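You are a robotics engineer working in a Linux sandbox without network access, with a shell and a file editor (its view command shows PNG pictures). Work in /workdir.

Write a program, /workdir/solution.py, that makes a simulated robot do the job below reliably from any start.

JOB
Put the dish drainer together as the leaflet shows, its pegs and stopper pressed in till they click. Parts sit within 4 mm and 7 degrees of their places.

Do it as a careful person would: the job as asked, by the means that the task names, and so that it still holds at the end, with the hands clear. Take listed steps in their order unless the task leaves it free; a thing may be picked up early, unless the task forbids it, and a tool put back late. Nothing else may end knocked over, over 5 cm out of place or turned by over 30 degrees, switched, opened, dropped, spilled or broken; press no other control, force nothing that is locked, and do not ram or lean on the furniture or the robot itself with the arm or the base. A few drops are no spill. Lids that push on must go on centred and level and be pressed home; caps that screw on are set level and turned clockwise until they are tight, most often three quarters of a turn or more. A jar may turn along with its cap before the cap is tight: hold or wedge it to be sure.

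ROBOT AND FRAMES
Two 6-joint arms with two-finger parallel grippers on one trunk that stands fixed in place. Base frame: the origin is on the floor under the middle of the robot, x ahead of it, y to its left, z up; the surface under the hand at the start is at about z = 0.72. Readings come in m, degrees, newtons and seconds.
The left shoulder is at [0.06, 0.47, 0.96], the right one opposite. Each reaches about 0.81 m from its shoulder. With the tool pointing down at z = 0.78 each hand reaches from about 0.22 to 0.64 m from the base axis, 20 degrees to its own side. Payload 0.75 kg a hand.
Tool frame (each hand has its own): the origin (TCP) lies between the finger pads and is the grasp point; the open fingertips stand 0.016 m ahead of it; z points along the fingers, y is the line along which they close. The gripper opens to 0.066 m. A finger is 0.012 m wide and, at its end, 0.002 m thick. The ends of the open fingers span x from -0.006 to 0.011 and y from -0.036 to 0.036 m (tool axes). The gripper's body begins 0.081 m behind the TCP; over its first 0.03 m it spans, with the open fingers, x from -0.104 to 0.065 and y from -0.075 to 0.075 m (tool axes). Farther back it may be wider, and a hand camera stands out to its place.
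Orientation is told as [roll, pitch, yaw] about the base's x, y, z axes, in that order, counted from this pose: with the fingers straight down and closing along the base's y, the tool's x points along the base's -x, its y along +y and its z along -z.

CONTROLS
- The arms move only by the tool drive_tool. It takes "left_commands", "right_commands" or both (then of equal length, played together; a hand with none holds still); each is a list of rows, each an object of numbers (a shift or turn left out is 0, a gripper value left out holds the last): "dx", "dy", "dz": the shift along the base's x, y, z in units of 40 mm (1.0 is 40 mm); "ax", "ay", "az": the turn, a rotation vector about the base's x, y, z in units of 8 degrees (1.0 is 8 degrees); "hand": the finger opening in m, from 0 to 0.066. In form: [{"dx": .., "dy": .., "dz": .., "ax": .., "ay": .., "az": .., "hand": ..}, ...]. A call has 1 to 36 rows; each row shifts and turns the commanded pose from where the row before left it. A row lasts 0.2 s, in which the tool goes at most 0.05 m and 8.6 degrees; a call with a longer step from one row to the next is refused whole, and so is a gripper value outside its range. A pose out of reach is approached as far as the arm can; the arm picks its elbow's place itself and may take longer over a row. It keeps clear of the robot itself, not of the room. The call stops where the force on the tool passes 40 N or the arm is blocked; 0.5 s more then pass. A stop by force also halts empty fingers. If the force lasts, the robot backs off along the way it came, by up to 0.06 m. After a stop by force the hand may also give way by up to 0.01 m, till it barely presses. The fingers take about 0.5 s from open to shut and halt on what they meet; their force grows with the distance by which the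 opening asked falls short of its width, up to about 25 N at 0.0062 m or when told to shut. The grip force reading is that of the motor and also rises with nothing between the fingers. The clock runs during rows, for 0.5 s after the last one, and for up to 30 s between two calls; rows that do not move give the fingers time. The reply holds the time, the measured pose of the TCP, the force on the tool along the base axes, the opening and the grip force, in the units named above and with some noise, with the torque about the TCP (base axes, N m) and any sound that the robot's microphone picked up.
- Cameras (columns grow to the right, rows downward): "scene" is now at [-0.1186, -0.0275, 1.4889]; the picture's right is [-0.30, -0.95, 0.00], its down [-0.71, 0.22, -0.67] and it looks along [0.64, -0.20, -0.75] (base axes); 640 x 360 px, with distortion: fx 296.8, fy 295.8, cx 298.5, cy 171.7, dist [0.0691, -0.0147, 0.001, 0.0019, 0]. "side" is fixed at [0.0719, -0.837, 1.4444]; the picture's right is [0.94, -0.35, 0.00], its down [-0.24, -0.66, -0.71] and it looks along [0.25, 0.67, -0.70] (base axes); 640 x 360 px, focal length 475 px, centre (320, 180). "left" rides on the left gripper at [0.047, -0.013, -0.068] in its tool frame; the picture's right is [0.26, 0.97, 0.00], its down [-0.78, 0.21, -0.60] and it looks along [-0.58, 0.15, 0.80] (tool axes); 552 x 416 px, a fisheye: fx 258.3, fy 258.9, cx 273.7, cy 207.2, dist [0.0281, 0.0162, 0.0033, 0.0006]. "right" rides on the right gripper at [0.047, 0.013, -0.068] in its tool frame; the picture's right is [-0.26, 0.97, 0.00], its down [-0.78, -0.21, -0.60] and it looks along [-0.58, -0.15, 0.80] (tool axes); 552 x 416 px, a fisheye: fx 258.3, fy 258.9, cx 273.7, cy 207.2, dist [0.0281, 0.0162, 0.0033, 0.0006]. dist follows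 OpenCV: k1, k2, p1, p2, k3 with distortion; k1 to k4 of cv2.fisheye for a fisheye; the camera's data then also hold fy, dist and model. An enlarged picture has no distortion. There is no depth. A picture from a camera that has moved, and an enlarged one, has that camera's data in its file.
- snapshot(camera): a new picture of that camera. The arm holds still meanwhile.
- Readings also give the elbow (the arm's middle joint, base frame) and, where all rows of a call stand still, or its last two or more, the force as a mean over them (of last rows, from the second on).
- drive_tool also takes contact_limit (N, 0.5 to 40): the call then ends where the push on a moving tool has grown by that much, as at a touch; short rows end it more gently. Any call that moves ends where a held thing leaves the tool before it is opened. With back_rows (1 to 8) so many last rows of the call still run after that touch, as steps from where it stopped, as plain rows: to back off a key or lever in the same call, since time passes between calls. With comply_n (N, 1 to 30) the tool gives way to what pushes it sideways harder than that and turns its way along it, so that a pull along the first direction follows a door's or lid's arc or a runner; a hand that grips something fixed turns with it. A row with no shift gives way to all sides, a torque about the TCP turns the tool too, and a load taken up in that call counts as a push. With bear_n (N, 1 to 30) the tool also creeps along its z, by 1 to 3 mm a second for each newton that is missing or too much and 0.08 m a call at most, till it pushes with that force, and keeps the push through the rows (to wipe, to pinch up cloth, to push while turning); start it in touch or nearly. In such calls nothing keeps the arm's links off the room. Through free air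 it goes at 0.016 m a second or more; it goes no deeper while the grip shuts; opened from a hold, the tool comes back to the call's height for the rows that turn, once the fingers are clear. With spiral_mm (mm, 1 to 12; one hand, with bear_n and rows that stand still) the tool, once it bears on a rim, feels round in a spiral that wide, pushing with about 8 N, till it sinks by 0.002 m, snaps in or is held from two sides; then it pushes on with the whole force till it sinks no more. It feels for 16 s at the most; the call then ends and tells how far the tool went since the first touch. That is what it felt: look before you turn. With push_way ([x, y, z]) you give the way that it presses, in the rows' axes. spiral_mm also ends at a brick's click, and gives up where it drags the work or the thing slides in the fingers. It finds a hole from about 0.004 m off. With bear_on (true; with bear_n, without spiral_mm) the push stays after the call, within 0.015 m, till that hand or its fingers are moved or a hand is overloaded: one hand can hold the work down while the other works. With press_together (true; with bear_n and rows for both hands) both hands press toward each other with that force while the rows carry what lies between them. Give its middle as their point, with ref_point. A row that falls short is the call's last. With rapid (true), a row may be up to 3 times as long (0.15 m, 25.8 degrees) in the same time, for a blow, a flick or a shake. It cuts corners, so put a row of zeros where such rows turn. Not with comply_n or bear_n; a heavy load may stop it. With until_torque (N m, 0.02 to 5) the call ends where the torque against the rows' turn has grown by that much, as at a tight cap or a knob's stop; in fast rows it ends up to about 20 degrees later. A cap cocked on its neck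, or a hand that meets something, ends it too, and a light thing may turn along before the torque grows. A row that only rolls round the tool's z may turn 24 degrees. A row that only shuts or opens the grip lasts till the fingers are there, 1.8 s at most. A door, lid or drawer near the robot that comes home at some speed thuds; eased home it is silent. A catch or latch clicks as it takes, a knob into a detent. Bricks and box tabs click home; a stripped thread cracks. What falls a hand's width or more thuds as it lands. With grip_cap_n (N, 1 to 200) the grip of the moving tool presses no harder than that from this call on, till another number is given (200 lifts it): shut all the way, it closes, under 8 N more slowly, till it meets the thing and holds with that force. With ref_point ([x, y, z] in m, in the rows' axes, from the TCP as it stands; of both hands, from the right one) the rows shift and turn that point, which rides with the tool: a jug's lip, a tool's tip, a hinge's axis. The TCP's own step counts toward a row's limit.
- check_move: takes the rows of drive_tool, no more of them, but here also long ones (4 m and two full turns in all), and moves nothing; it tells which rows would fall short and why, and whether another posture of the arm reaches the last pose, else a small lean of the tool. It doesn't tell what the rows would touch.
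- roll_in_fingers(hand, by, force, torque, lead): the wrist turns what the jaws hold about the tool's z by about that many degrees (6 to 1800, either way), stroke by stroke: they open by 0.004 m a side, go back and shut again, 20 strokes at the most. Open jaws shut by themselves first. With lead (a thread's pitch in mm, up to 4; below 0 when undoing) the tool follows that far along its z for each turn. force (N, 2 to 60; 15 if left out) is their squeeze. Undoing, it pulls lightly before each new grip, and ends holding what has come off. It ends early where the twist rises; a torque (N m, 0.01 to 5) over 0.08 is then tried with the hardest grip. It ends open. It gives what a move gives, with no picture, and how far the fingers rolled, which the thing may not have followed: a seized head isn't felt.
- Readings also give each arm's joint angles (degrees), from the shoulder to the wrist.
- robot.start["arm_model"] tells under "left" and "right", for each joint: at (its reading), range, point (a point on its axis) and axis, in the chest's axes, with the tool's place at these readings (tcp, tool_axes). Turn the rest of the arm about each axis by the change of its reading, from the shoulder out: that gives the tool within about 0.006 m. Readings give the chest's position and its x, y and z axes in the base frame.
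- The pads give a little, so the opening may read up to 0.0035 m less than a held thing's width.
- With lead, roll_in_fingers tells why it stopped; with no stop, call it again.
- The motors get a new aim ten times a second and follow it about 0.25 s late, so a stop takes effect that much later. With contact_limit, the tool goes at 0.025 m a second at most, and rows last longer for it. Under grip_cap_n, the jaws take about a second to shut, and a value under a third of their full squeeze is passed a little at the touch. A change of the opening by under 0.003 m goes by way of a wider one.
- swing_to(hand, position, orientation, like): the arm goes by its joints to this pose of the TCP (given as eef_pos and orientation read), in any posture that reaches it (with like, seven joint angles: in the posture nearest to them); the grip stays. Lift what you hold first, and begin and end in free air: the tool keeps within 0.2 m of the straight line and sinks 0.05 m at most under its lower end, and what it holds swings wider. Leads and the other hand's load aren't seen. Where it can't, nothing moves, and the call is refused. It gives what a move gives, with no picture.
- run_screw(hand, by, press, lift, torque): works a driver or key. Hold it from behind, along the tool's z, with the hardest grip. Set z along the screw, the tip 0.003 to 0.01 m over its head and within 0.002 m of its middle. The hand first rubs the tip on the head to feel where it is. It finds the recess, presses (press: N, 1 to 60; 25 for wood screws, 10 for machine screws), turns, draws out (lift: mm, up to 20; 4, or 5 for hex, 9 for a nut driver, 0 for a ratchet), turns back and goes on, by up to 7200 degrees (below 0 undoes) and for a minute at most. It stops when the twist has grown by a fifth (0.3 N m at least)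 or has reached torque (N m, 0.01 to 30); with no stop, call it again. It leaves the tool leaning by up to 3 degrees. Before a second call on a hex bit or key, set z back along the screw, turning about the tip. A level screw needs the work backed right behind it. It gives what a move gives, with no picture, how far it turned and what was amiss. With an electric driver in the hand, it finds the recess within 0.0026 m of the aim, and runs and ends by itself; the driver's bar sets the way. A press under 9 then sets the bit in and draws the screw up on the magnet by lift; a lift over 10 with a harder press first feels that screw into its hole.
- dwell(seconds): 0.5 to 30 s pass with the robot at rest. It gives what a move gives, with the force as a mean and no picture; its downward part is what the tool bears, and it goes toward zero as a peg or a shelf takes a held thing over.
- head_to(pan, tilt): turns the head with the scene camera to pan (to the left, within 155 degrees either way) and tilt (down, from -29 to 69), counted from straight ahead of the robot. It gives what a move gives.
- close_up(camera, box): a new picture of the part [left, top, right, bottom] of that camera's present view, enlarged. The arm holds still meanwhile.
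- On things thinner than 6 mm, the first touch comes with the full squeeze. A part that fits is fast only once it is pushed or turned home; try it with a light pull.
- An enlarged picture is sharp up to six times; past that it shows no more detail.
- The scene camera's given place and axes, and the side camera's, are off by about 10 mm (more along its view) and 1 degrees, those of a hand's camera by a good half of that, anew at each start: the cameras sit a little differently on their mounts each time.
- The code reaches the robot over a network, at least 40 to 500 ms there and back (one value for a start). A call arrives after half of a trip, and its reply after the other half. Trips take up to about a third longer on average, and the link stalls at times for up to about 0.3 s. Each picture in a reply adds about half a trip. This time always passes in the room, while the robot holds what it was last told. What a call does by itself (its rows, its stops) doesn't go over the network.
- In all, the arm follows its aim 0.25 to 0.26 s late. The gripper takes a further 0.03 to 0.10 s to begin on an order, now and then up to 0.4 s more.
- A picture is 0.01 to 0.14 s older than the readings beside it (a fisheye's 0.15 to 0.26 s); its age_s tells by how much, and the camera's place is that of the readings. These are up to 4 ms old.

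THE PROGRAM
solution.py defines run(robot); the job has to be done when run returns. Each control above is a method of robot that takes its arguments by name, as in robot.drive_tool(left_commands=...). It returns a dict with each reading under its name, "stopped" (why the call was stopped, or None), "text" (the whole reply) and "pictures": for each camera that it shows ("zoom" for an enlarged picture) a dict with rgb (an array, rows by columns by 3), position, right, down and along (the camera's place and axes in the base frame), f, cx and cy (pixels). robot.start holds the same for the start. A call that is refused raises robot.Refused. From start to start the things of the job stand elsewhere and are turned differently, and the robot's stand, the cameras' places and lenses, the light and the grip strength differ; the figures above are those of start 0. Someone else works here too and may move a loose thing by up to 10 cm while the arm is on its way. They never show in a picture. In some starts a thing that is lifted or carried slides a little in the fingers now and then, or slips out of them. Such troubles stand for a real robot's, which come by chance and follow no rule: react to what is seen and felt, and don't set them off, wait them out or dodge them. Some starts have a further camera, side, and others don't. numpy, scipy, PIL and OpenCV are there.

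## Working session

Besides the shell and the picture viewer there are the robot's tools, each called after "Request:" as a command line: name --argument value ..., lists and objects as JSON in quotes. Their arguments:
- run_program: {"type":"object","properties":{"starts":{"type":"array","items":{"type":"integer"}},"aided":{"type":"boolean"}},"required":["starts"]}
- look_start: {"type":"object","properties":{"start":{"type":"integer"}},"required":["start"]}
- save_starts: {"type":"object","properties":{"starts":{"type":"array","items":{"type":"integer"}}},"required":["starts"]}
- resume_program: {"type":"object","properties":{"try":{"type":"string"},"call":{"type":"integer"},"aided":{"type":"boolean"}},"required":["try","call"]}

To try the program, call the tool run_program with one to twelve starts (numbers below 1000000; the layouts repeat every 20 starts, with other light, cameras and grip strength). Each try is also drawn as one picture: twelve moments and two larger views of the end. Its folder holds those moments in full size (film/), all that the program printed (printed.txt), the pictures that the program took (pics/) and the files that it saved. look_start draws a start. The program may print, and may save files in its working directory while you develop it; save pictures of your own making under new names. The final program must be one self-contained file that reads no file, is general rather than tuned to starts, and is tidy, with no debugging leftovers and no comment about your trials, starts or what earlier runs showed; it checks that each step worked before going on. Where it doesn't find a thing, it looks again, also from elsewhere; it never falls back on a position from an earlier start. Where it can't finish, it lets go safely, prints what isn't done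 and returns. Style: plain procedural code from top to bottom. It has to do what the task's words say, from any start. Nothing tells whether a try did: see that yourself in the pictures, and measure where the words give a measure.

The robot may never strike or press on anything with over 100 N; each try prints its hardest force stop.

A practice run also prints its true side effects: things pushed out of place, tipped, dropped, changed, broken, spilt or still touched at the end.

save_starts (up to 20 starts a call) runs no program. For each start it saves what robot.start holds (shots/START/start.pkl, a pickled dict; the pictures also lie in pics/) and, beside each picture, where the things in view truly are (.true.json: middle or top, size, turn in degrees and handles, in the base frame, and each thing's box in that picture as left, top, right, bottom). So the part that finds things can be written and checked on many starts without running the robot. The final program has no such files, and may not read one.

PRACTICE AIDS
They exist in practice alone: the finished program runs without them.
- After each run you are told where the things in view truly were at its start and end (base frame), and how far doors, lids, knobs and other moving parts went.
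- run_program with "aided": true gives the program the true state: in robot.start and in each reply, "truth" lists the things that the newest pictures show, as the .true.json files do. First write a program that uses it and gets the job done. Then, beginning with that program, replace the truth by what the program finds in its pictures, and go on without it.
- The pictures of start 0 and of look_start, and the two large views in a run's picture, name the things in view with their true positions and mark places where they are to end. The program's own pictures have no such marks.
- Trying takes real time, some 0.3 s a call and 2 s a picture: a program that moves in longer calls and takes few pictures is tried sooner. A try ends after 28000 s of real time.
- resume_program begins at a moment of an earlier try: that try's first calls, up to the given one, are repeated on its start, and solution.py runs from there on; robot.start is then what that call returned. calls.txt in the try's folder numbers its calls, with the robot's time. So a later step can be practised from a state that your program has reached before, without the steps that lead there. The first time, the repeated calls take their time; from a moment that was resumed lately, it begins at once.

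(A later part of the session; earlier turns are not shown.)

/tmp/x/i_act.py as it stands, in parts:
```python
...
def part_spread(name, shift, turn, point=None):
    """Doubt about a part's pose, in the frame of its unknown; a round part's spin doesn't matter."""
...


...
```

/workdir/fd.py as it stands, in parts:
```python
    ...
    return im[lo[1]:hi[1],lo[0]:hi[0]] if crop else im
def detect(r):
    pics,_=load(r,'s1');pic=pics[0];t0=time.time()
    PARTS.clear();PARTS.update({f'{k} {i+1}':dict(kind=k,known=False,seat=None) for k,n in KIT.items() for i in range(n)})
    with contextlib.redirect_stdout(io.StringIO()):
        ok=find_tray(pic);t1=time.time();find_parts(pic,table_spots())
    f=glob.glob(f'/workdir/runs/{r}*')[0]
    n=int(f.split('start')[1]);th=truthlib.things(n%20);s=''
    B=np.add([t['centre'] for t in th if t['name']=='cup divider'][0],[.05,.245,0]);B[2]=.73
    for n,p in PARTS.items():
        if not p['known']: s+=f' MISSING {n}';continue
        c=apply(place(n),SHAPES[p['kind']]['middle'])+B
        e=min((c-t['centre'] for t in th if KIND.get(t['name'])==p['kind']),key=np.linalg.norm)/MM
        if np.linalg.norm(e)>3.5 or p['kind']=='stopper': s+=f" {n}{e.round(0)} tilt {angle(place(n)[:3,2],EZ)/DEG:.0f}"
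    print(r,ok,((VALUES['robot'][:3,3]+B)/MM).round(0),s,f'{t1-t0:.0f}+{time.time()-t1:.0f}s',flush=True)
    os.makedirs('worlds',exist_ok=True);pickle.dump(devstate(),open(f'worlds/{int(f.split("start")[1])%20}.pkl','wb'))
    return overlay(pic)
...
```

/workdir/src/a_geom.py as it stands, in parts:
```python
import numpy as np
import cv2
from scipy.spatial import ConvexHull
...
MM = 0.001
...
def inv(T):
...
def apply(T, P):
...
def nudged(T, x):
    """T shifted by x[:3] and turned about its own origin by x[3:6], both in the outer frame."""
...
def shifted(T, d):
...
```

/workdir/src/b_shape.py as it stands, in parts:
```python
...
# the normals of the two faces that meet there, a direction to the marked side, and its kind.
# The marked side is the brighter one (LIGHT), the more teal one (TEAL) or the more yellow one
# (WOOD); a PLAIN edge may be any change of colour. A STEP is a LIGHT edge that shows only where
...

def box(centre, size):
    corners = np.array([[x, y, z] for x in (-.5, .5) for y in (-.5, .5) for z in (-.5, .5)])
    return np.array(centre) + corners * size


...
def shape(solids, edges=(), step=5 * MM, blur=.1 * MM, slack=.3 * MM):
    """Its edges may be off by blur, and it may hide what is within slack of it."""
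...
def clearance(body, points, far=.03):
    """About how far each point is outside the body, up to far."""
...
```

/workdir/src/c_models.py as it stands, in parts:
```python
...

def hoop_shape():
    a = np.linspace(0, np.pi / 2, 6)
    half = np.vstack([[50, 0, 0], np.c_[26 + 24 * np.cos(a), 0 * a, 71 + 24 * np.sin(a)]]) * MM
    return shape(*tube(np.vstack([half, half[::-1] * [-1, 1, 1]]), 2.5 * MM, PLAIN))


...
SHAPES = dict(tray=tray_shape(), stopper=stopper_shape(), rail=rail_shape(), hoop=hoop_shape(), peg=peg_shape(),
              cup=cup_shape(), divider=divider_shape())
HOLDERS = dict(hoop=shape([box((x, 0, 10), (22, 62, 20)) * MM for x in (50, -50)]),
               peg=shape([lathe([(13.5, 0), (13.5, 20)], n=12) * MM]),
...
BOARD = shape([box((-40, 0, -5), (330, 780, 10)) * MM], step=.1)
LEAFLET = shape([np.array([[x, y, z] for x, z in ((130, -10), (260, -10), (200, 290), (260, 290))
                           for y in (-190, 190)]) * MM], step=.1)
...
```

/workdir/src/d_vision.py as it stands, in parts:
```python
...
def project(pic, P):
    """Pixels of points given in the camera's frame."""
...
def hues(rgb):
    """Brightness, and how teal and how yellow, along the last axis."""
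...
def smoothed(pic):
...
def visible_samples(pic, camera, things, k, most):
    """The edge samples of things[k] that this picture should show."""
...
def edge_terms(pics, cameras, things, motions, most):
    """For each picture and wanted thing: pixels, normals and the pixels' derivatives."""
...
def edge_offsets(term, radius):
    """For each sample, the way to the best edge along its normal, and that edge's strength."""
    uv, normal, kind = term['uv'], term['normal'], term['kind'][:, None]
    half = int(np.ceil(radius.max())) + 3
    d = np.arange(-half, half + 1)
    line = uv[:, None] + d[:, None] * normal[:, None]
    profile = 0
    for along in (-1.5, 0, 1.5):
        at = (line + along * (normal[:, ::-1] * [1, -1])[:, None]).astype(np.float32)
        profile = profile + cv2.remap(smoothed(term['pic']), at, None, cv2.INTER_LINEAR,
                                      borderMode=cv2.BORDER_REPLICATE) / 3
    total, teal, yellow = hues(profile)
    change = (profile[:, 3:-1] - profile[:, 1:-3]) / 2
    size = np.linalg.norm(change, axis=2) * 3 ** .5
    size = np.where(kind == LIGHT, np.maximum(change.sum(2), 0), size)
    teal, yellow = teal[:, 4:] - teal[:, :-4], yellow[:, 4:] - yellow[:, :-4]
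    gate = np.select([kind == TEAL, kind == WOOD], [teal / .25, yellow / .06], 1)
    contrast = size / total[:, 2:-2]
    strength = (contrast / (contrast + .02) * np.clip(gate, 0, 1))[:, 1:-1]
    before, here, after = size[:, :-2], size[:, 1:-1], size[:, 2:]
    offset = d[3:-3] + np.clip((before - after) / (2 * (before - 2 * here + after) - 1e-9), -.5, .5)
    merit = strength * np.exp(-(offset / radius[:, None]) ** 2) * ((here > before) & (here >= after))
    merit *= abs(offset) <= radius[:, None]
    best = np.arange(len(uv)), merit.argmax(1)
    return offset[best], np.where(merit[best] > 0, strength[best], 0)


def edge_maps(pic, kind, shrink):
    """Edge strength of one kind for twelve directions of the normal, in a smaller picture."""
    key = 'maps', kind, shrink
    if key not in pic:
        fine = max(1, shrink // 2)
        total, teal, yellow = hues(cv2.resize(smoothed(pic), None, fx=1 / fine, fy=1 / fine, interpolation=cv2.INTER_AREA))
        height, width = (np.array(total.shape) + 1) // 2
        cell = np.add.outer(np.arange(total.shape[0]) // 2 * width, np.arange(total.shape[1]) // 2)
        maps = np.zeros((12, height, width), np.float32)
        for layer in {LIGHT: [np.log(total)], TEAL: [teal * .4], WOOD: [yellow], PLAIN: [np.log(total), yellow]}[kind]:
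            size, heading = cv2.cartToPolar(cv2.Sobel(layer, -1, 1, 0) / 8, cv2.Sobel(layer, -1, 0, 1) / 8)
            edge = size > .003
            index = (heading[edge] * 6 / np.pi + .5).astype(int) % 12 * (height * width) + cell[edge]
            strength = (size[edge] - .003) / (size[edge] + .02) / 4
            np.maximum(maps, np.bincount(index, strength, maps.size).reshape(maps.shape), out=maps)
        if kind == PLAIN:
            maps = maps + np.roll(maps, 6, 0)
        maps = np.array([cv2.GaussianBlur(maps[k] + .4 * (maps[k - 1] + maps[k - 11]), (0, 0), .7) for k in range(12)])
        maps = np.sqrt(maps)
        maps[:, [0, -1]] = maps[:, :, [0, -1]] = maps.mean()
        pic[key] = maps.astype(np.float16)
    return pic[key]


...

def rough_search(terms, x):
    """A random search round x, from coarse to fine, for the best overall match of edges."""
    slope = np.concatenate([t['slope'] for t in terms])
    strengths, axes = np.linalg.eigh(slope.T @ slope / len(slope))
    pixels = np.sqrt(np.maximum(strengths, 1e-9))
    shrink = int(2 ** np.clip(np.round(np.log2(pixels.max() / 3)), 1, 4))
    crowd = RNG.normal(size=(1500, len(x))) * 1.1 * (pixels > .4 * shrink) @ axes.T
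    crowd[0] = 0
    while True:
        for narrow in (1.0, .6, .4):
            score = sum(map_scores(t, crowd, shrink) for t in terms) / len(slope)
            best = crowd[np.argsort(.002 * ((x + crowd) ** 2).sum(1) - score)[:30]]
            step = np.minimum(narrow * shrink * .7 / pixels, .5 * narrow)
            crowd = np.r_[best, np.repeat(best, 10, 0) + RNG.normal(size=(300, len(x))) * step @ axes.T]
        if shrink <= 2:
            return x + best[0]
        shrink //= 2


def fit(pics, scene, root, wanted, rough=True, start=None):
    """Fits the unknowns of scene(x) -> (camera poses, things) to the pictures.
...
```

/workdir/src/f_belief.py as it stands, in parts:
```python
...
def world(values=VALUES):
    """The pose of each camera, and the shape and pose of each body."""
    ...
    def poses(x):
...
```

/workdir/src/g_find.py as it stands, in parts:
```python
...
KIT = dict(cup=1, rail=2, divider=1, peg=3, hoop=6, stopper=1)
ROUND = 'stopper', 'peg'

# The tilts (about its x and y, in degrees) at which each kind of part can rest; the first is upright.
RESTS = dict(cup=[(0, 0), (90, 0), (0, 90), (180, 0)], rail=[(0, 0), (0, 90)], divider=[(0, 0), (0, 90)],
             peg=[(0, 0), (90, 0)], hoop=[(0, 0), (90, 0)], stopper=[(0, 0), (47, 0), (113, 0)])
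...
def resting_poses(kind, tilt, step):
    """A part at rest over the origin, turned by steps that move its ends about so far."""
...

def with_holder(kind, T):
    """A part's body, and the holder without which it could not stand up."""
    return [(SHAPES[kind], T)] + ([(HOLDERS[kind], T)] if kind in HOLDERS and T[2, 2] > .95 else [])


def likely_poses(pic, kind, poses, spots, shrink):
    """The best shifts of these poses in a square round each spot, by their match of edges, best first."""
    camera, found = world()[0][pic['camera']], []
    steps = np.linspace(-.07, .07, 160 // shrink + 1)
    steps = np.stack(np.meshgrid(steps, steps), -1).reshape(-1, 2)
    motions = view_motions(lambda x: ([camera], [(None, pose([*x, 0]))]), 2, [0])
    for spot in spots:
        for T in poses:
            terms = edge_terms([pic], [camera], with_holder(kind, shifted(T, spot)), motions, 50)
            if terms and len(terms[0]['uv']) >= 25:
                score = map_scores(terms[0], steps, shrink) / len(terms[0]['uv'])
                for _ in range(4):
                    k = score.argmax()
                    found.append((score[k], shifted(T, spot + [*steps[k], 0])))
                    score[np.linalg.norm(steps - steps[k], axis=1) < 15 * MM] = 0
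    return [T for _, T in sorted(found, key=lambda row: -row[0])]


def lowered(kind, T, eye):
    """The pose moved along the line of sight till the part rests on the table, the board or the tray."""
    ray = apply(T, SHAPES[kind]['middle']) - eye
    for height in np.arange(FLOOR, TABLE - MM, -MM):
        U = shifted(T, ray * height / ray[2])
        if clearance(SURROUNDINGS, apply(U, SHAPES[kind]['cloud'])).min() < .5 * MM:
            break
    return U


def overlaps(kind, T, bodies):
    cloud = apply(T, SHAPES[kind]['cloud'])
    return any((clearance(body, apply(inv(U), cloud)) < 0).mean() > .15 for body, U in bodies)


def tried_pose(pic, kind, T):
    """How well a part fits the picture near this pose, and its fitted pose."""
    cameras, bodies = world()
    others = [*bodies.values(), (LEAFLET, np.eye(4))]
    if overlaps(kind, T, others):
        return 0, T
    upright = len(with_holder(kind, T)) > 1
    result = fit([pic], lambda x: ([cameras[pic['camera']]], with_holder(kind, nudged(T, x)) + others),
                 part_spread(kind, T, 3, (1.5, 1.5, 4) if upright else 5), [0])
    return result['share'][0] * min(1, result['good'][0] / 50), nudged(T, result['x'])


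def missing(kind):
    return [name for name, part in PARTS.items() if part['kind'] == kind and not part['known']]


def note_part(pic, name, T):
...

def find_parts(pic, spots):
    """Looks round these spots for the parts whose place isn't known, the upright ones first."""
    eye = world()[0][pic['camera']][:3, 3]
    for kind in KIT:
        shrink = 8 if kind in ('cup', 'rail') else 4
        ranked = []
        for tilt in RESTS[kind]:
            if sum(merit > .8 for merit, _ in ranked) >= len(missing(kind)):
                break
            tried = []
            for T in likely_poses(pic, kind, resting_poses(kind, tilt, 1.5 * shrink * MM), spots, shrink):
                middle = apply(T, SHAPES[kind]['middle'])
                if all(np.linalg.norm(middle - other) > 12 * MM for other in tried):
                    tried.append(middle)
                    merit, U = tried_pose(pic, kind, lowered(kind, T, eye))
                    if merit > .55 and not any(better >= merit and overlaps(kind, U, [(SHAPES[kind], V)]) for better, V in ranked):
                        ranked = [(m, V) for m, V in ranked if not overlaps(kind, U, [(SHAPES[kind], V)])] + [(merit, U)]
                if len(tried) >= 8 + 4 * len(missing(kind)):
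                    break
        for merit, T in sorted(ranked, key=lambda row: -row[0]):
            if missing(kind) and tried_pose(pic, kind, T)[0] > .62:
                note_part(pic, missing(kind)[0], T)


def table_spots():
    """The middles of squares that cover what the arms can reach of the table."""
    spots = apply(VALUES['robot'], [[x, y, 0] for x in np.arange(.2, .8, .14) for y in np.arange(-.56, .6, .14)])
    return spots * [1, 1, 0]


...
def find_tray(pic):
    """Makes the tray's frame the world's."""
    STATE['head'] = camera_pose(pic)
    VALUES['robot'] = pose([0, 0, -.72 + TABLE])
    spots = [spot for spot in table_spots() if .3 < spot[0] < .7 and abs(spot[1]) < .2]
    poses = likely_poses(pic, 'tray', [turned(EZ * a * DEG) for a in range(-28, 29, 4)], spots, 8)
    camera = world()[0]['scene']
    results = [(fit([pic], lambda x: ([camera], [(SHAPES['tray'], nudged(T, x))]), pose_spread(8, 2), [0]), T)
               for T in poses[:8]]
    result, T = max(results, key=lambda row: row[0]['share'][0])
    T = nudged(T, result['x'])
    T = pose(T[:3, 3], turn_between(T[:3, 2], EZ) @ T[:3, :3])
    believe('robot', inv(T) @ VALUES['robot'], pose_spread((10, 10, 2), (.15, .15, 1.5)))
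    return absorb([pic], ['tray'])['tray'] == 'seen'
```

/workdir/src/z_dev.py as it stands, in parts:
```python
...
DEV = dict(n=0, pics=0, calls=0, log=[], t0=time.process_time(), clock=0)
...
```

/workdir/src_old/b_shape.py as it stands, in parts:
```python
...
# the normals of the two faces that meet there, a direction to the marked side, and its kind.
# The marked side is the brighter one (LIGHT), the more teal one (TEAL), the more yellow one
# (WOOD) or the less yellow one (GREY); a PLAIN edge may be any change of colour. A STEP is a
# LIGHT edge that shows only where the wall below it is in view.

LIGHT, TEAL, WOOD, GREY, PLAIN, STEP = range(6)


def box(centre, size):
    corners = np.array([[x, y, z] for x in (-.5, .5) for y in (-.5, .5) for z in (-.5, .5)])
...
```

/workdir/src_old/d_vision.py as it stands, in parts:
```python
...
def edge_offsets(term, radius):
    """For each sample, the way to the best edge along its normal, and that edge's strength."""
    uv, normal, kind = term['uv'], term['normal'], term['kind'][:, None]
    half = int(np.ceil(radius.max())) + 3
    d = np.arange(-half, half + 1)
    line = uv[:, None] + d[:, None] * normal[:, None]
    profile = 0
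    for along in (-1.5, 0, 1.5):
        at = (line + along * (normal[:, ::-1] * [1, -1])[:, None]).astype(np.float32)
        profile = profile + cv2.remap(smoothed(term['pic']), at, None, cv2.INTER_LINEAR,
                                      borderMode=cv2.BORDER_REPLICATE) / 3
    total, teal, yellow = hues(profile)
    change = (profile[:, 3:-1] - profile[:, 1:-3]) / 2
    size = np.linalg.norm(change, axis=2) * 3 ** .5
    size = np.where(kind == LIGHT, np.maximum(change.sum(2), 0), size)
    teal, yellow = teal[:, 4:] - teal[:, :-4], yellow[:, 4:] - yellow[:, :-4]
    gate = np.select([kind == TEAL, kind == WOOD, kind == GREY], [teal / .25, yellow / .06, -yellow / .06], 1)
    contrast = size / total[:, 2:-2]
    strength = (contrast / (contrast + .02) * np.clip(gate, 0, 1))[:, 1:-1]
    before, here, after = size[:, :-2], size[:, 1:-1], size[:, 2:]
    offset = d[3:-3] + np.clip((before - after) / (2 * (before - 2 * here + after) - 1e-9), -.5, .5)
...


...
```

View /workdir/pics/a.png

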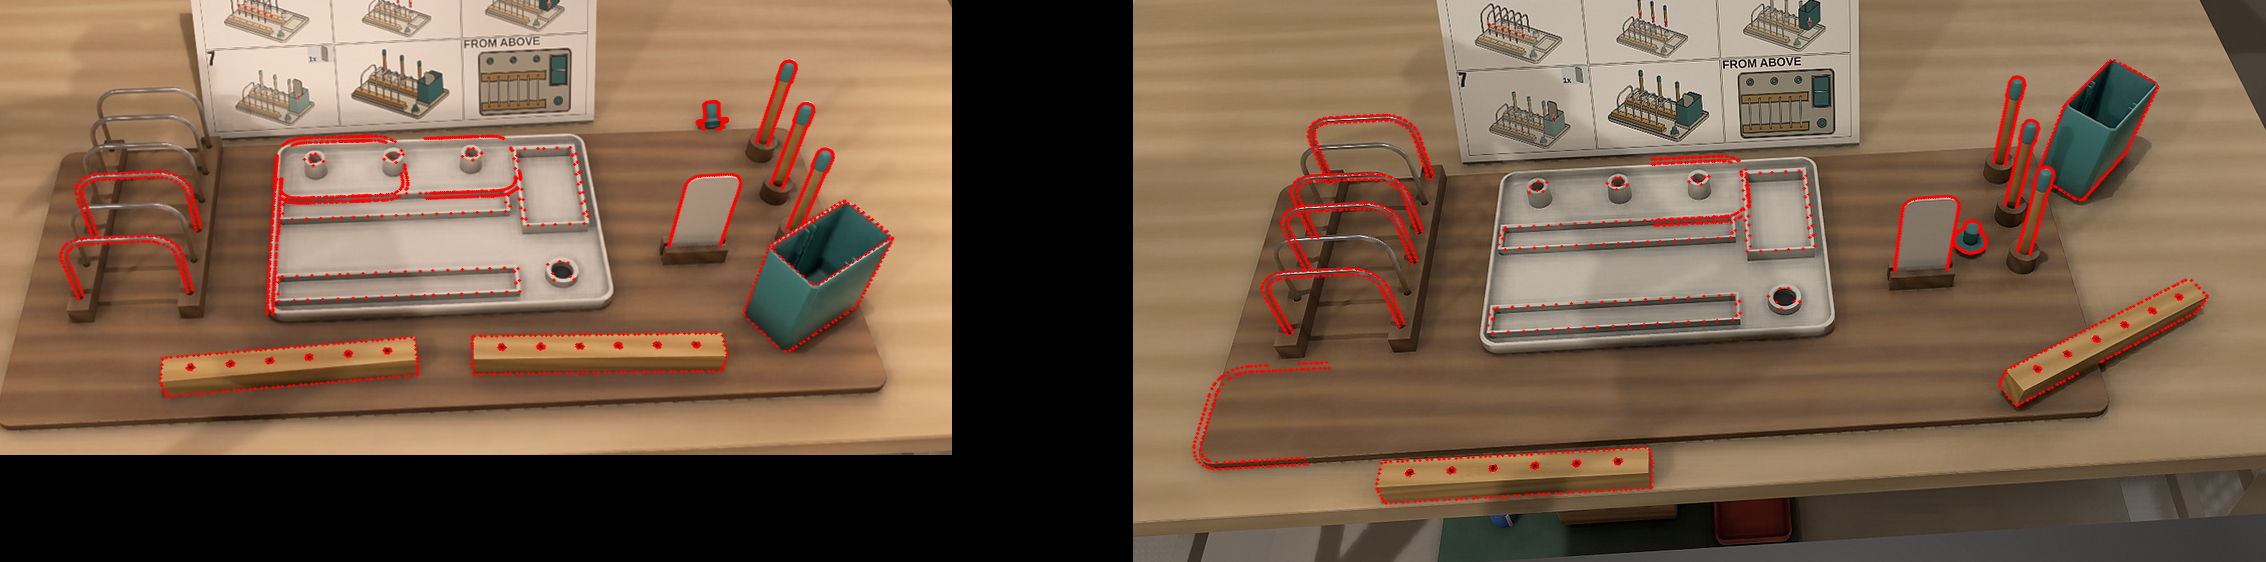

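```bash
cd /workdir; cat > ed.py <<'E'
def sub(f,a,b,n=1):
    s=open(f).read(); assert s.count(a)>=1,(f,a); open(f,'w').write(s.replace(a,b) if n==0 else s.replace(a,b,n))
def cut(f,start,end,new):
    s=open(f).read(); i=s.index(start); j=s.index(end,i) if end else len(s); open(f,'w').write(s[:i]+new+s[j:])
import glob
A,B,C,D,E,F,G,H,I,J,K,Z=[(glob.glob(f'/workdir/src/{c}_*.py') or [None])[0] for c in 'abcdefghijkz']
E
python - <<'E'
from ed import *
cut(B,"# The marked side is","def box(","""# The marked side is the brighter one (LIGHT), the more teal one (TEAL), the more yellow one
# (WOOD) or the less yellow one (GREY); a PLAIN edge may be any change of colour. A STEP is a
# LIGHT edge that shows only where the wall below it is in view.

LIGHT, TEAL, WOOD, GREY, PLAIN, STEP = range(6)


""")
sub(C,"def hoop_shape():","def hoop_shape(kind=PLAIN):")
sub(C,"2.5 * MM, PLAIN))","2.5 * MM, kind))")
sub(C,"HOLDERS = ","SOUGHT = dict(SHAPES, hoop=hoop_shape(GREY))\nHOLDERS = ")
sub(D,"np.select([kind == TEAL, kind == WOOD], [teal / .25, yellow / .06], 1)","np.select([kind == TEAL, kind == WOOD, kind == GREY], [teal / .25, yellow / .06, -yellow / .06], 1)")
sub(D,"        for layer in {LIGHT: [np.log(total)], TEAL: [teal * .4], WOOD: [yellow], PLAIN: [np.log(total), yellow]}[kind]:",
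"        layers = {LIGHT: [np.log(total)], TEAL: [teal * .4], WOOD: [yellow], GREY: [-yellow], PLAIN: [np.log(total), yellow]}\n        for layer in layers[kind]:")
cut(D,"        maps = np.sqrt(maps)","def rough_search(",'''        pic[key] = (np.sqrt(np.minimum(maps, 1)) * 255).astype(np.uint8)
    return pic[key]


def map_scores(term, steps, shrink):
    """The summed edge strength at a term's samples after each of these steps of the unknowns."""
    direction = np.round(np.arctan2(term['normal'][:, 1], term['normal'][:, 0]) * 6 / np.pi).astype(int) % 12
    steps, score = np.c_[steps, np.ones(len(steps))].astype(np.float32), 0
    for kind in np.unique(term['kind']):
        maps, chosen = edge_maps(term['pic'], kind, shrink), term['kind'] == kind
        start = (term['uv'][chosen] + .5) / shrink - .5 + np.outer(direction[chosen], [0, maps.shape[1]])
        at = steps @ np.r_[term['J'][:, chosen] / shrink, [start]].reshape(steps.shape[1], -1).astype(np.float32)
        strength = cv2.remap(maps.reshape(-1, maps.shape[2]), at.reshape(len(steps), -1, 2), None, cv2.INTER_LINEAR)
        score = score + strength.sum(1) / 255
    return score


''')
sub(G,"return [(SHAPES[kind], T)] + (","return [(SOUGHT[kind], T)] + (")
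cut(G,"    for spot in spots:\n","def lowered(",'''    for spot in spots:
        if kind in TEAL_PARTS and not shows_teal(pic, camera, spot):
            continue
        for T in poses:
            terms = edge_terms([pic], [camera], with_holder(kind, shifted(T, spot)), motions, 50)
            if terms and len(terms[0]['uv']) >= 25:
                score = (map_scores(terms[0], steps, shrink) / len(terms[0]['uv'])).reshape(n, n)
                peaks = np.flatnonzero(score == cv2.dilate(score, np.ones((5, 5))))
                found += [(score.flat[k], T, spot + [*steps[k], 0]) for k in peaks[np.argsort(-score.flat[peaks])[:4]]]
    return (shifted(T, d) for _, T, d in sorted(found, key=lambda row: -row[0]))


''')
sub(G,'''    steps = np.linspace(-.07, .07, 160 // shrink + 1)
    steps = np.stack(np.meshgrid(steps, steps), -1).reshape(-1, 2)
''','''    n = 160 // shrink + 1
    steps = np.stack(np.meshgrid(*[np.linspace(-.07, .07, n)] * 2), -1).reshape(-1, 2)
''')
sub(G,"def likely_poses(",'''def shows_teal(pic, camera, spot):
    uv = project(pic, apply(inv(camera), box(spot + [0, 0, .06], (.14, .14, .12))))
    (left, top), (right, bottom) = (np.clip(v, 0, 1e4).astype(int) for v in (uv.min(0), uv.max(0)))
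    return (hues(smoothed(pic)[top:bottom:2, left:right:2])[1] > .12).sum() > 10


def likely_poses(''')
sub(G,"ROUND = 'stopper', 'peg'\n","ROUND = 'stopper', 'peg'\nTEAL_PARTS = 'stopper', 'peg', 'cup'\n")
sub(G,"for T in poses[:8]]","for T in islice(poses, 6)]")
sub(A,"import numpy as np\n","from itertools import islice\n\nimport numpy as np\n")
sub(G,"if sum(merit > .8 for merit, _ in ranked)","if sum(merit > .72 for merit, _ in ranked)")
sub('fd.py',"def detect(r):","_tp=tried_pose\ndef tried_pose(pic,kind,T):\n    m,U=_tp(pic,kind,T);DEV['m'].setdefault(kind,[]).append(round(m*100));return m,U\ndef detect(r):\n    DEV['m']={}")
sub('fd.py',"flush=True)","flush=True)\n    if os.environ.get('V'): print(DEV['m'])")
E
V=1 OMP_NUM_THREADS=1 python fd.py 016_start102 016_start103
```

```text
016_start102 True [13.  7.  8.]  cup 1[ 3. -2. -2.] tilt 1 MISSING rail 1 MISSING rail 2 hoop 1[  10. -167.  -44.] tilt 89 MISSING hoop 2 MISSING hoop 3 MISSING hoop 4 MISSING hoop 5 MISSING hoop 6 MISSING stopper 1 6+33s
{}
016_start103 True [-17.   5.  -0.]  cup 1[-6.  2.  6.] tilt 5 divider 1[ 0. 92.  5.] tilt 6 MISSING hoop 1 MISSING hoop 2 MISSING hoop 3 MISSING hoop 4 MISSING hoop 5 MISSING hoop 6 stopper 1[0. 0. 2.] tilt 3 2+36s
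{}
```

```bash
cd /workdir; python - <<'E'
from ed import *
sub('fd.py',"def detect(r):","import lk;lk.tried_pose=tried_pose\ndef detect(r):")
sub('fd.py',"append(round(m*100))","append((round(m*100),*(T[:2,3]/MM).round().astype(int).tolist()))")
E
V=1 OMP_NUM_THREADS=1 python fd.py 016_start102 | cut -c1-2500
```

```text
016_start102 True [13.  7.  8.]  cup 1[ 3. -2. -2.] tilt 1 MISSING rail 1 MISSING rail 2 hoop 1[  10. -167.  -44.] tilt 89 MISSING hoop 2 MISSING hoop 3 MISSING hoop 4 MISSING hoop 5 MISSING hoop 6 MISSING stopper 1 6+31s
{'cup': [(91, -116, -340), (49, -131, -312), (87, -109, -325), (27, -110, -312), (36, -88, -339), (30, -110, -298), (18, -166, -284), (41, -151, -326), (17, -102, -339), (29, -152, -312), (23, 16, -276), (15, -5, -290), (91, -114, -335)], 'rail': [(92, -167, -137), (98, -161, 136), (1, -289, 52), (73, -166, -172), (38, -289, 80), (74, -161, 101), (61, -166, -200), (73, -160, -102), (62, -160, -67), (28, -290, 109), (61, -161, 66), (93, -153, -137), (33, -161, 3), (50, -182, 136), (48, -161, -32), (31, -288, -40), (0, -165, 135), (0, -162, -137)], 'divider': [(22, 183, 247), (60, 172, 239), (0, 317, -201), (99, -51, -244), (0, 279, -192), (0, 261, -189), (0, 240, -185), (8, 257, 254), (0, 160, -169), (18, -46, -342), (59, 31, 215), (2, 204, 254), (99, -50, -245)], 'peg': [(93, 20, -346), (94, 83, -345), (92, -36, -346), (0, -114, -277), (8, -158, -343), (5, -184, -305), (8, -137, -364), (11, 31, -321), (0, 212, -130), (28, -54, -276), (10, -30, -311), (28, -123, -389), (0, 285, -204), (0, -106, -342), (0, 212, -189), (0, 226, -192), (0, 247, -196), (5, 135, -141), (23, 128, -57), (29, 136, -179), (94, 84, -344), (94, 22, -343), (92, -35, -345)], 'hoop': [(32, -5, 281), (38, -82, 277), (31, -43, 277), (39, 30, 278), (43, 72, 278), (48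, 111, 281), (0, -95, -321), (51, 282, 254), (18, -46, -328), (45, 261, 250), (51, 229, 247), (45, 211, 243), (2, -60, -318), (10, -32, -342), (40, -71, -311), (0, -109, -343), (17, -8, -360), (24, 31, -349), (0, -141, -350), (0, -110, -305), (15, -37, -279), (23, -29, -321), (20, 66, -363), (8, 83, -352), (16, -1, -339), (0, 293, -196), (0, 275, -192), (0, 237, -185), (30, 10, -346), (31, 30, 264), (48, -85, -314), (5, 20, -356), (46, 174, 262), (40, 44, 268), (50, 132, 268), (38, 86, 268), (46, 128, 348), (45, -50, 67), (40, 37, 344), (38, 83, 348), (44, 154, 342), (36, -54, 302), (26, -50, 347), (0, 69, 64), (37, -92, 277), (34, -54, 281), (22, -12, 267), (36, -96, 267), (30, -55, -65), (27, 234, 352), (28, -231, 39), (24, -50, 267), (20, -3, 323), (50, -19, 67), (0, 187, -151), (0, 196, -89), (30, -115, 59), (25, -231, 122), (64, 82, 64), (32, 281, 359), (27, -121, -254), (26, -231, 60), (18, 42, 326), (0, 228, 201), (64, 78, 65)], 'stopper': [(47, 131, -300), (0, 190, -5), (0, 72, -411), (6, 143, -411), (0, 209, -147), (2, 214, -410), (0, -67, -349), (0, -53, -342), (12, -286, 208), (0, -149, -305), (0, -39, -363), (0, -67, -374), (54, 143, -302), (0, 72, -414), (0, 193, -6), (18, 143, -414), (1, 220, -411), (0, 215, -149),
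```

```bash
cd /workdir; python - <<'E'
from ed import *
sub(G,'''def with_holder(kind, T):
    """A part's body, and the holder without which it could not stand up."""
    return [(SOUGHT[kind], T)] + (''','''def with_holder(kind, T, shapes=SHAPES):
    """A part's body, and the holder without which it could not stand up."""
    return [(shapes[kind], T)] + (''')
sub(G,"with_holder(kind, shifted(T, spot)), motions","with_holder(kind, shifted(T, spot), SOUGHT), motions")
cut(G,"def overlaps(","def missing(",'''def overlaps(kind, T, bodies):
    cloud = apply(T, SHAPES[kind]['cloud'])
    return any((clearance(body, apply(inv(U), cloud)) < 0).mean() > .15 for body, U in bodies if body is not BOARD)


def tried_pose(pic, kind, T):
    """How well a part fits the picture near this pose, and its fitted pose; no merit at all where it can't be seen."""
    cameras, bodies = world()
    camera, others = cameras[pic['camera']], [*bodies.values(), (LEAFLET, np.eye(4))]
    if overlaps(kind, T, others) or len(visible_samples(pic, camera, with_holder(kind, T) + others, 0, 100)) < 35:
        return 0, T
    upright = len(with_holder(kind, T)) > 1
    result = fit([pic], lambda x: ([camera], with_holder(kind, nudged(T, x)) + others),
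                 part_spread(kind, T, 3, (1.5, 1.5, 4) if upright else 5), [0])
    return .01 + result['share'][0] * min(1, result['good'][0] / 50), nudged(T, result['x'])


''')
cut(G,"def find_parts(","def table_spots(",'''def find_parts(pic, spots):
    """Looks round these spots for the parts whose place isn't known, the upright ones first."""
    eye = world()[0][pic['camera']][:3, 3]
    for kind in KIT:
        body, shrink, wanted, ranked = SHAPES[kind], 8 if kind in ('cup', 'rail') else 4, len(missing(kind)), []
        for tilt in RESTS[kind]:
            if sum(merit > .72 for merit, _ in ranked) >= wanted:
                break
            tried, merits = [], []
            for T in islice(likely_poses(pic, kind, resting_poses(kind, tilt, 1.5 * shrink * MM), spots, shrink), 400):
                if all(np.linalg.norm(apply(T, body['middle']) - other) > 12 * MM for other in tried):
                    tried.append(apply(T, body['middle']))
                    merit, U = tried_pose(pic, kind, lowered(kind, T, eye))
                    merits.append(merit)
                    rivals = [m for m, V in ranked if overlaps(kind, U, [(body, V)])]
                    if merit > max(rivals + [.55]):
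                        ranked = [row for row in ranked if row[0] not in rivals] + [(merit, U)]
                if np.count_nonzero(merits) >= 8 + 3 * wanted or sum(merit > .85 for merit, _ in ranked) >= wanted:
                    break
        for merit, T in sorted(ranked, key=lambda row: -row[0]):
            if missing(kind) and tried_pose(pic, kind, T)[0] > .62:
                note_part(pic, missing(kind)[0], T)


''')
sub('fd.py',"append((round(m*100),*(T[:2,3]/MM).round().astype(int).tolist()))","append(round(m*100)) if m else 0")
E
(V=1 OMP_NUM_THREADS=1 python fd.py 016_start102 016_start103 016_start107 016_start108 016_start109 > o1.txt &  V=1 OMP_NUM_THREADS=1 python fd.py 016_start110 016_start112 016_start114 016_start116 016_start119 > o2.txt; wait); cat o1.txt o2.txt | cut -c1-520
```

```text
016_start102 True [13.  6.  8.]  cup 1[ 3. -2. -3.] tilt 1 hoop 1[ 4.  1. -2.] tilt 2 hoop 3[  -4. -168.  -41.] tilt 90 hoop 4[  12. -167.  -42.] tilt 90 hoop 5[ 64.  13. -46.] tilt 104 MISSING stopper 1 7+28s
{'cup': [92, 92], 'rail': [93, 99, 100, 93], 'divider': [47, 62, 100, 100], 'peg': [95, 95, 93, 95, 95, 93], 'hoop': [69, 71, 62, 56, 79, 83, 47, 56, 85, 59, 62, 86, 44, 54, 59, 50, 50, 51, 41, 28, 20, 49, 43, 47, 45, 36, 65, 49, 62, 47, 49, 79, 51, 48, 73, 55, 36, 66, 43, 39, 63, 80, 47, 38, 47, 83, 35, 34, 76, 49, 35, 36, 39, 55, 84, 76, 82, 76, 64, 70], 'stopper': [48, 2, 1, 11, 13, 4, 2, 1, 3, 2, 1, 55, 1, 9, 2, 2, 15, 17, 1, 3, 2, 2, 54, 4, 1, 5, 3, 27, 14, 1, 13, 25, 18]}
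016_start103 True [-17.   5.  -0.]  cup 1[-6.  3.  6.] tilt 5 divider 1[ 0. 92.  5.] tilt 6 peg 3[-17.   7.  13.] tilt 3 hoop 3[  -7. -167.  -41.] tilt 92 hoop 4[ 2.  1. -4.] tilt 1 stopper 1[0. 0. 2.] tilt 3 3+33s
{'cup': [65, 20, 65, 35, 18, 24, 18, 20, 27, 30, 25, 27, 37, 24, 26, 3, 21, 18, 21, 35, 17, 26, 61, 45, 27, 5, 30, 28, 24, 20, 23, 24, 20, 58, 56, 38, 21, 26, 14, 18, 28, 18, 21, 22, 64], 'rail': [87, 88, 88, 86], 'divider': [40, 56, 50, 45, 100, 101], 'peg': [95, 92, 75, 4, 88, 94, 91, 88], 'hoop': [66, 61, 73, 68, 84, 78, 58, 53, 62, 51, 48, 24, 42, 60, 51, 36, 65, 67, 38, 28, 51, 65, 52, 48, 42, 36, 47, 46, 48, 58, 42, 40, 44, 44, 40, 41, 50, 49, 45, 41, 38, 57, 63, 41, 41, 45, 78, 34, 52, 45, 41, 53, 84, 79, 78
016_start107 True [-4.  5.  1.]  cup 1[ 4. -3. -4.] tilt 1 MISSING divider 1 peg 1[-3.  2.  2.] tilt 0 peg 3[-3.  2.  1.] tilt 0 hoop 1[   6. -128.    5.] tilt 6 hoop 2[  -7. -127.    5.] tilt 6 hoop 3[   3. -128.    4.] tilt 6 hoop 6[  -5. -168.  -40.] tilt 89 stopper 1[ 1. -1. -1.] tilt 113 2+33s
{'cup': [79, 51, 16, 21, 32, 42, 18, 18, 26, 32, 14, 79], 'rail': [100, 73, 75, 58, 40, 30, 40, 56, 100, 36, 49, 74, 61, 38, 100, 73], 'divider': [38, 101, 16], 'peg': [90, 92, 94, 93, 94, 90], 'hoop': [66, 69, 59, 84, 72, 78, 48, 100, 98, 43, 45, 35, 85, 53, 30, 50, 28, 38, 57, 50, 55, 46, 47, 42, 42, 41, 57, 56, 54, 41, 54, 51, 65, 41, 52, 53, 49, 49, 50, 41, 43, 73, 41, 42, 57, 55, 44, 43, 38, 99, 97, 82, 85, 81, 83], 'stopper': [27, 5, 1, 6, 11, 25, 2, 4, 6, 3, 18, 31, 2, 2, 2, 2, 15, 1, 12, 20, 16, 1, 86, 86]}
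016_start108 True [ -8. -16.  14.]  cup 1[ 3. -2. -3.] tilt 1 peg 2[ 15.  -7. -13.] tilt 3 hoop 3[  -5. -167.  -40.] tilt 92 MISSING stopper 1 3+32s
{'cup': [96, 95], 'rail': [101, 99, 101, 99], 'divider': [49, 68, 9, 82, 73, 9, 9, 38, 8, 11, 100, 100], 'peg': [94, 95, 75, 5, 2, 25, 41, 22, 95, 93, 91, 95], 'hoop': [66, 65, 72, 61, 88, 89, 51, 45, 2, 42, 42, 44, 43, 51, 38, 19, 38, 57, 44, 52, 39, 43, 42, 19, 32, 43, 46, 48, 53, 45, 43, 50, 44, 46, 43, 37, 41, 58, 47, 43, 40, 40, 53, 51, 43, 45, 38, 44, 36, 40, 81, 78, 89, 91, 80, 71, 65, 64], 'stopper': [17, 3, 57, 4, 19, 1, 18, 9, 16, 29, 18, 59, 7, 8, 1, 68, 3, 1, 9, 26, 22, 22, 31, 22, 6, 24, 7, 41, 27, 24,
016_start109 True [ -6.  -3. -11.]  cup 1[ 4. -1. -2.] tilt 1 MISSING rail 2 hoop 3[  -6. -167.  -39.] tilt 92 stopper 1[ 2. -1. -1.] tilt 2 2+40s
{'cup': [86, 87], 'rail': [85, 64, 30, 60, 51, 43, 36, 35, 35, 32, 48, 36, 34, 35, 82, 41, 60, 43, 42, 58, 35, 45, 43, 45, 44, 29, 43, 42, 86, 55], 'divider': [64, 9, 65, 54, 8, 37, 7, 100, 100], 'peg': [85, 92, 92, 91, 92, 86], 'hoop': [66, 64, 90, 67, 67, 89, 31, 30, 16, 39, 51, 31, 35, 56, 50, 32, 44, 37, 55, 47, 42, 27, 29, 41, 24, 89, 48, 48, 58, 56, 53, 52, 49, 51, 44, 60, 35, 44, 34, 50, 34, 83, 51, 38, 51, 53, 26, 41, 41, 33, 54, 56, 91, 89, 82, 70, 69, 63], 'stopper': [88, 87]}
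016_start110 True [-7.  9.  2.]  cup 1[ 19. -12. -22.] tilt 173 divider 1[ 38. -90.  -1.] tilt 0 hoop 1[ 2.  1. -2.] tilt 2 hoop 2[ 3.  1. -2.] tilt 2 hoop 5[ 66.  41. -47.] tilt 85 stopper 1[ 1. -0. -2.] tilt 112 8+38s
{'cup': [68, 66, 42, 27, 18, 27, 59, 22, 28, 16, 17, 32, 23, 33, 33, 26, 21, 23, 36, 21, 34, 9, 55, 32, 24, 22, 28, 48, 26, 32, 33, 27, 18, 56, 76, 41, 38, 12, 28, 28, 18, 7, 19, 5, 80], 'rail': [81, 91, 41, 22, 61, 22, 37, 34, 50, 32, 22, 68, 54, 53, 91, 78], 'divider': [86, 81], 'peg': [94, 98, 94, 98, 95, 94], 'hoop': [60, 64, 55, 74, 37, 78, 17, 79, 37, 32, 36, 48, 55, 34, 39, 43, 40, 30, 42, 47, 82, 6, 50, 46, 35, 21, 62, 45, 60, 45, 48, 39, 54, 48, 45, 46, 37, 43, 54, 39, 82, 49, 43, 51, 53, 38, 56, 57, 35, 4
016_start112 True [-4.  1. -9.]  MISSING cup 1 peg 3[-4.  2.  3.] tilt 1 stopper 1[ 1. -0. -0.] tilt 46 2+34s
{'cup': [61, 33, 22, 19, 38, 37, 30, 30, 14, 32, 15, 44, 26, 28, 22, 23, 27, 31, 25, 35, 31, 18, 43, 47, 19, 24, 16, 24, 35, 45, 24, 22, 19, 61, 40, 12, 25, 26, 52, 27, 33, 13, 19, 25, 62], 'rail': [86, 81, 66, 66, 39, 63, 59, 38, 18, 18, 35, 21, 22, 14, 87, 81], 'divider': [39, 11, 54, 36, 57, 19, 75, 77, 62, 50, 100, 100], 'peg': [96, 87, 95, 96, 96, 87], 'hoop': [68, 74, 68, 84, 75, 87, 34, 45, 47, 1, 20, 24, 41, 55, 44, 41, 47, 54, 47, 40, 46, 49, 41, 37, 49, 47, 48, 53, 58, 40, 54, 39, 41, 46, 39, 43, 47, 47, 
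016_start114 True [-0.  2. -0.]  cup 1[ 7. -5. -6.] tilt 1 divider 1[ 42. -92.   1.] tilt 0 peg 1[-4.  2.  0.] tilt 0 peg 2[-4.  2. -0.] tilt 0 MISSING peg 3 hoop 6[ 33.  15. -49.] tilt 104 stopper 1[0. 0. 0.] tilt 1 3+40s
{'cup': [73, 69, 86, 86], 'rail': [97, 36, 84, 73, 97, 61, 59, 74, 32, 34, 67, 51, 46, 38, 97, 83], 'divider': [76, 58, 76, 58, 77, 40, 79, 40, 56, 69, 75, 78], 'peg': [87, 51, 90, 51, 25, 26, 3, 23, 29, 13, 2, 18, 9, 9, 10, 6, 9, 57, 32, 68, 61, 47, 33, 44, 55, 50, 58, 41, 53, 45, 38, 39, 60, 35, 90, 85, 55], 'hoop': [67, 72, 72, 68, 82, 84, 40, 24, 33, 33, 35, 43, 36, 27, 50, 10, 33, 38, 40, 25, 51, 45, 10, 44, 51, 48, 45, 58, 53, 54, 54, 62, 49, 51, 40, 50, 66, 58, 54, 55, 59, 61, 54, 54, 59, 59, 67, 63, 42, 45,
016_start116 True [-21.  10.  21.]  cup 1[ 6. -3. -6.] tilt 11 divider 1[-14.  92.   5.] tilt 6 peg 1[-4.  2.  3.] tilt 1 hoop 1[ 3.  2. -4.] tilt 2 hoop 3[ 2.  2. -3.] tilt 1 hoop 6[ 3.  2. -2.] tilt 2 stopper 1[ 0.  0. -0.] tilt 51 4+32s
{'cup': [80, 32, 36, 21, 24, 21, 29, 28, 38, 58, 23, 80], 'rail': [87, 98, 98, 88], 'divider': [30, 27, 30, 27, 83, 83, 22, 100, 100], 'peg': [92, 90, 91, 94, 91, 90], 'hoop': [65, 72, 73, 73, 51, 47, 86, 43, 86, 51, 42, 31, 76, 49, 12, 37, 44, 38, 64, 44, 42, 37, 37, 88, 42, 44, 43, 41, 52, 35, 51, 53, 47, 41, 46, 38, 46, 50, 41, 66, 53, 34, 48, 41, 47, 41, 82, 41, 39, 40, 49, 46, 87, 89, 67, 73, 72, 69], 'stopper': [27, 25, 8, 3, 1, 22, 10, 7, 14, 4, 3, 88, 86]}
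016_start119 True [-6.  7. 10.]  divider 1[16. 93.  5.] tilt 7 peg 1[-3.  1.  2.] tilt 0 peg 2[-10. -24. -50.] tilt 102 hoop 5[  -7. -167.  -38.] tilt 94 MISSING stopper 1 5+44s
{'cup': [82, 27, 27, 36, 41, 40, 28, 24, 40, 32, 24, 72], 'rail': [62, 50, 51, 38, 86, 27, 34, 68, 66, 40, 48, 44, 40, 38, 61, 42, 45, 57, 41, 82, 46, 63, 55, 46, 40, 68, 40, 36, 86, 65], 'divider': [52, 100, 100], 'peg': [91, 63, 67, 90, 32, 13, 29, 23, 11, 30, 30, 30, 30, 10, 30, 30, 30, 52, 69, 48, 38, 38, 30, 32, 11, 33, 34, 27, 34, 34, 5, 69, 31, 37, 92, 69, 66], 'hoop': [66, 68, 75, 91, 80, 95, 48, 45, 43, 59, 46, 48, 51, 50, 45, 46, 37, 36, 43, 45, 16, 36, 57, 47, 41, 15, 47, 56, 47, 43, 44, 43, 38, 41, 49, 
```

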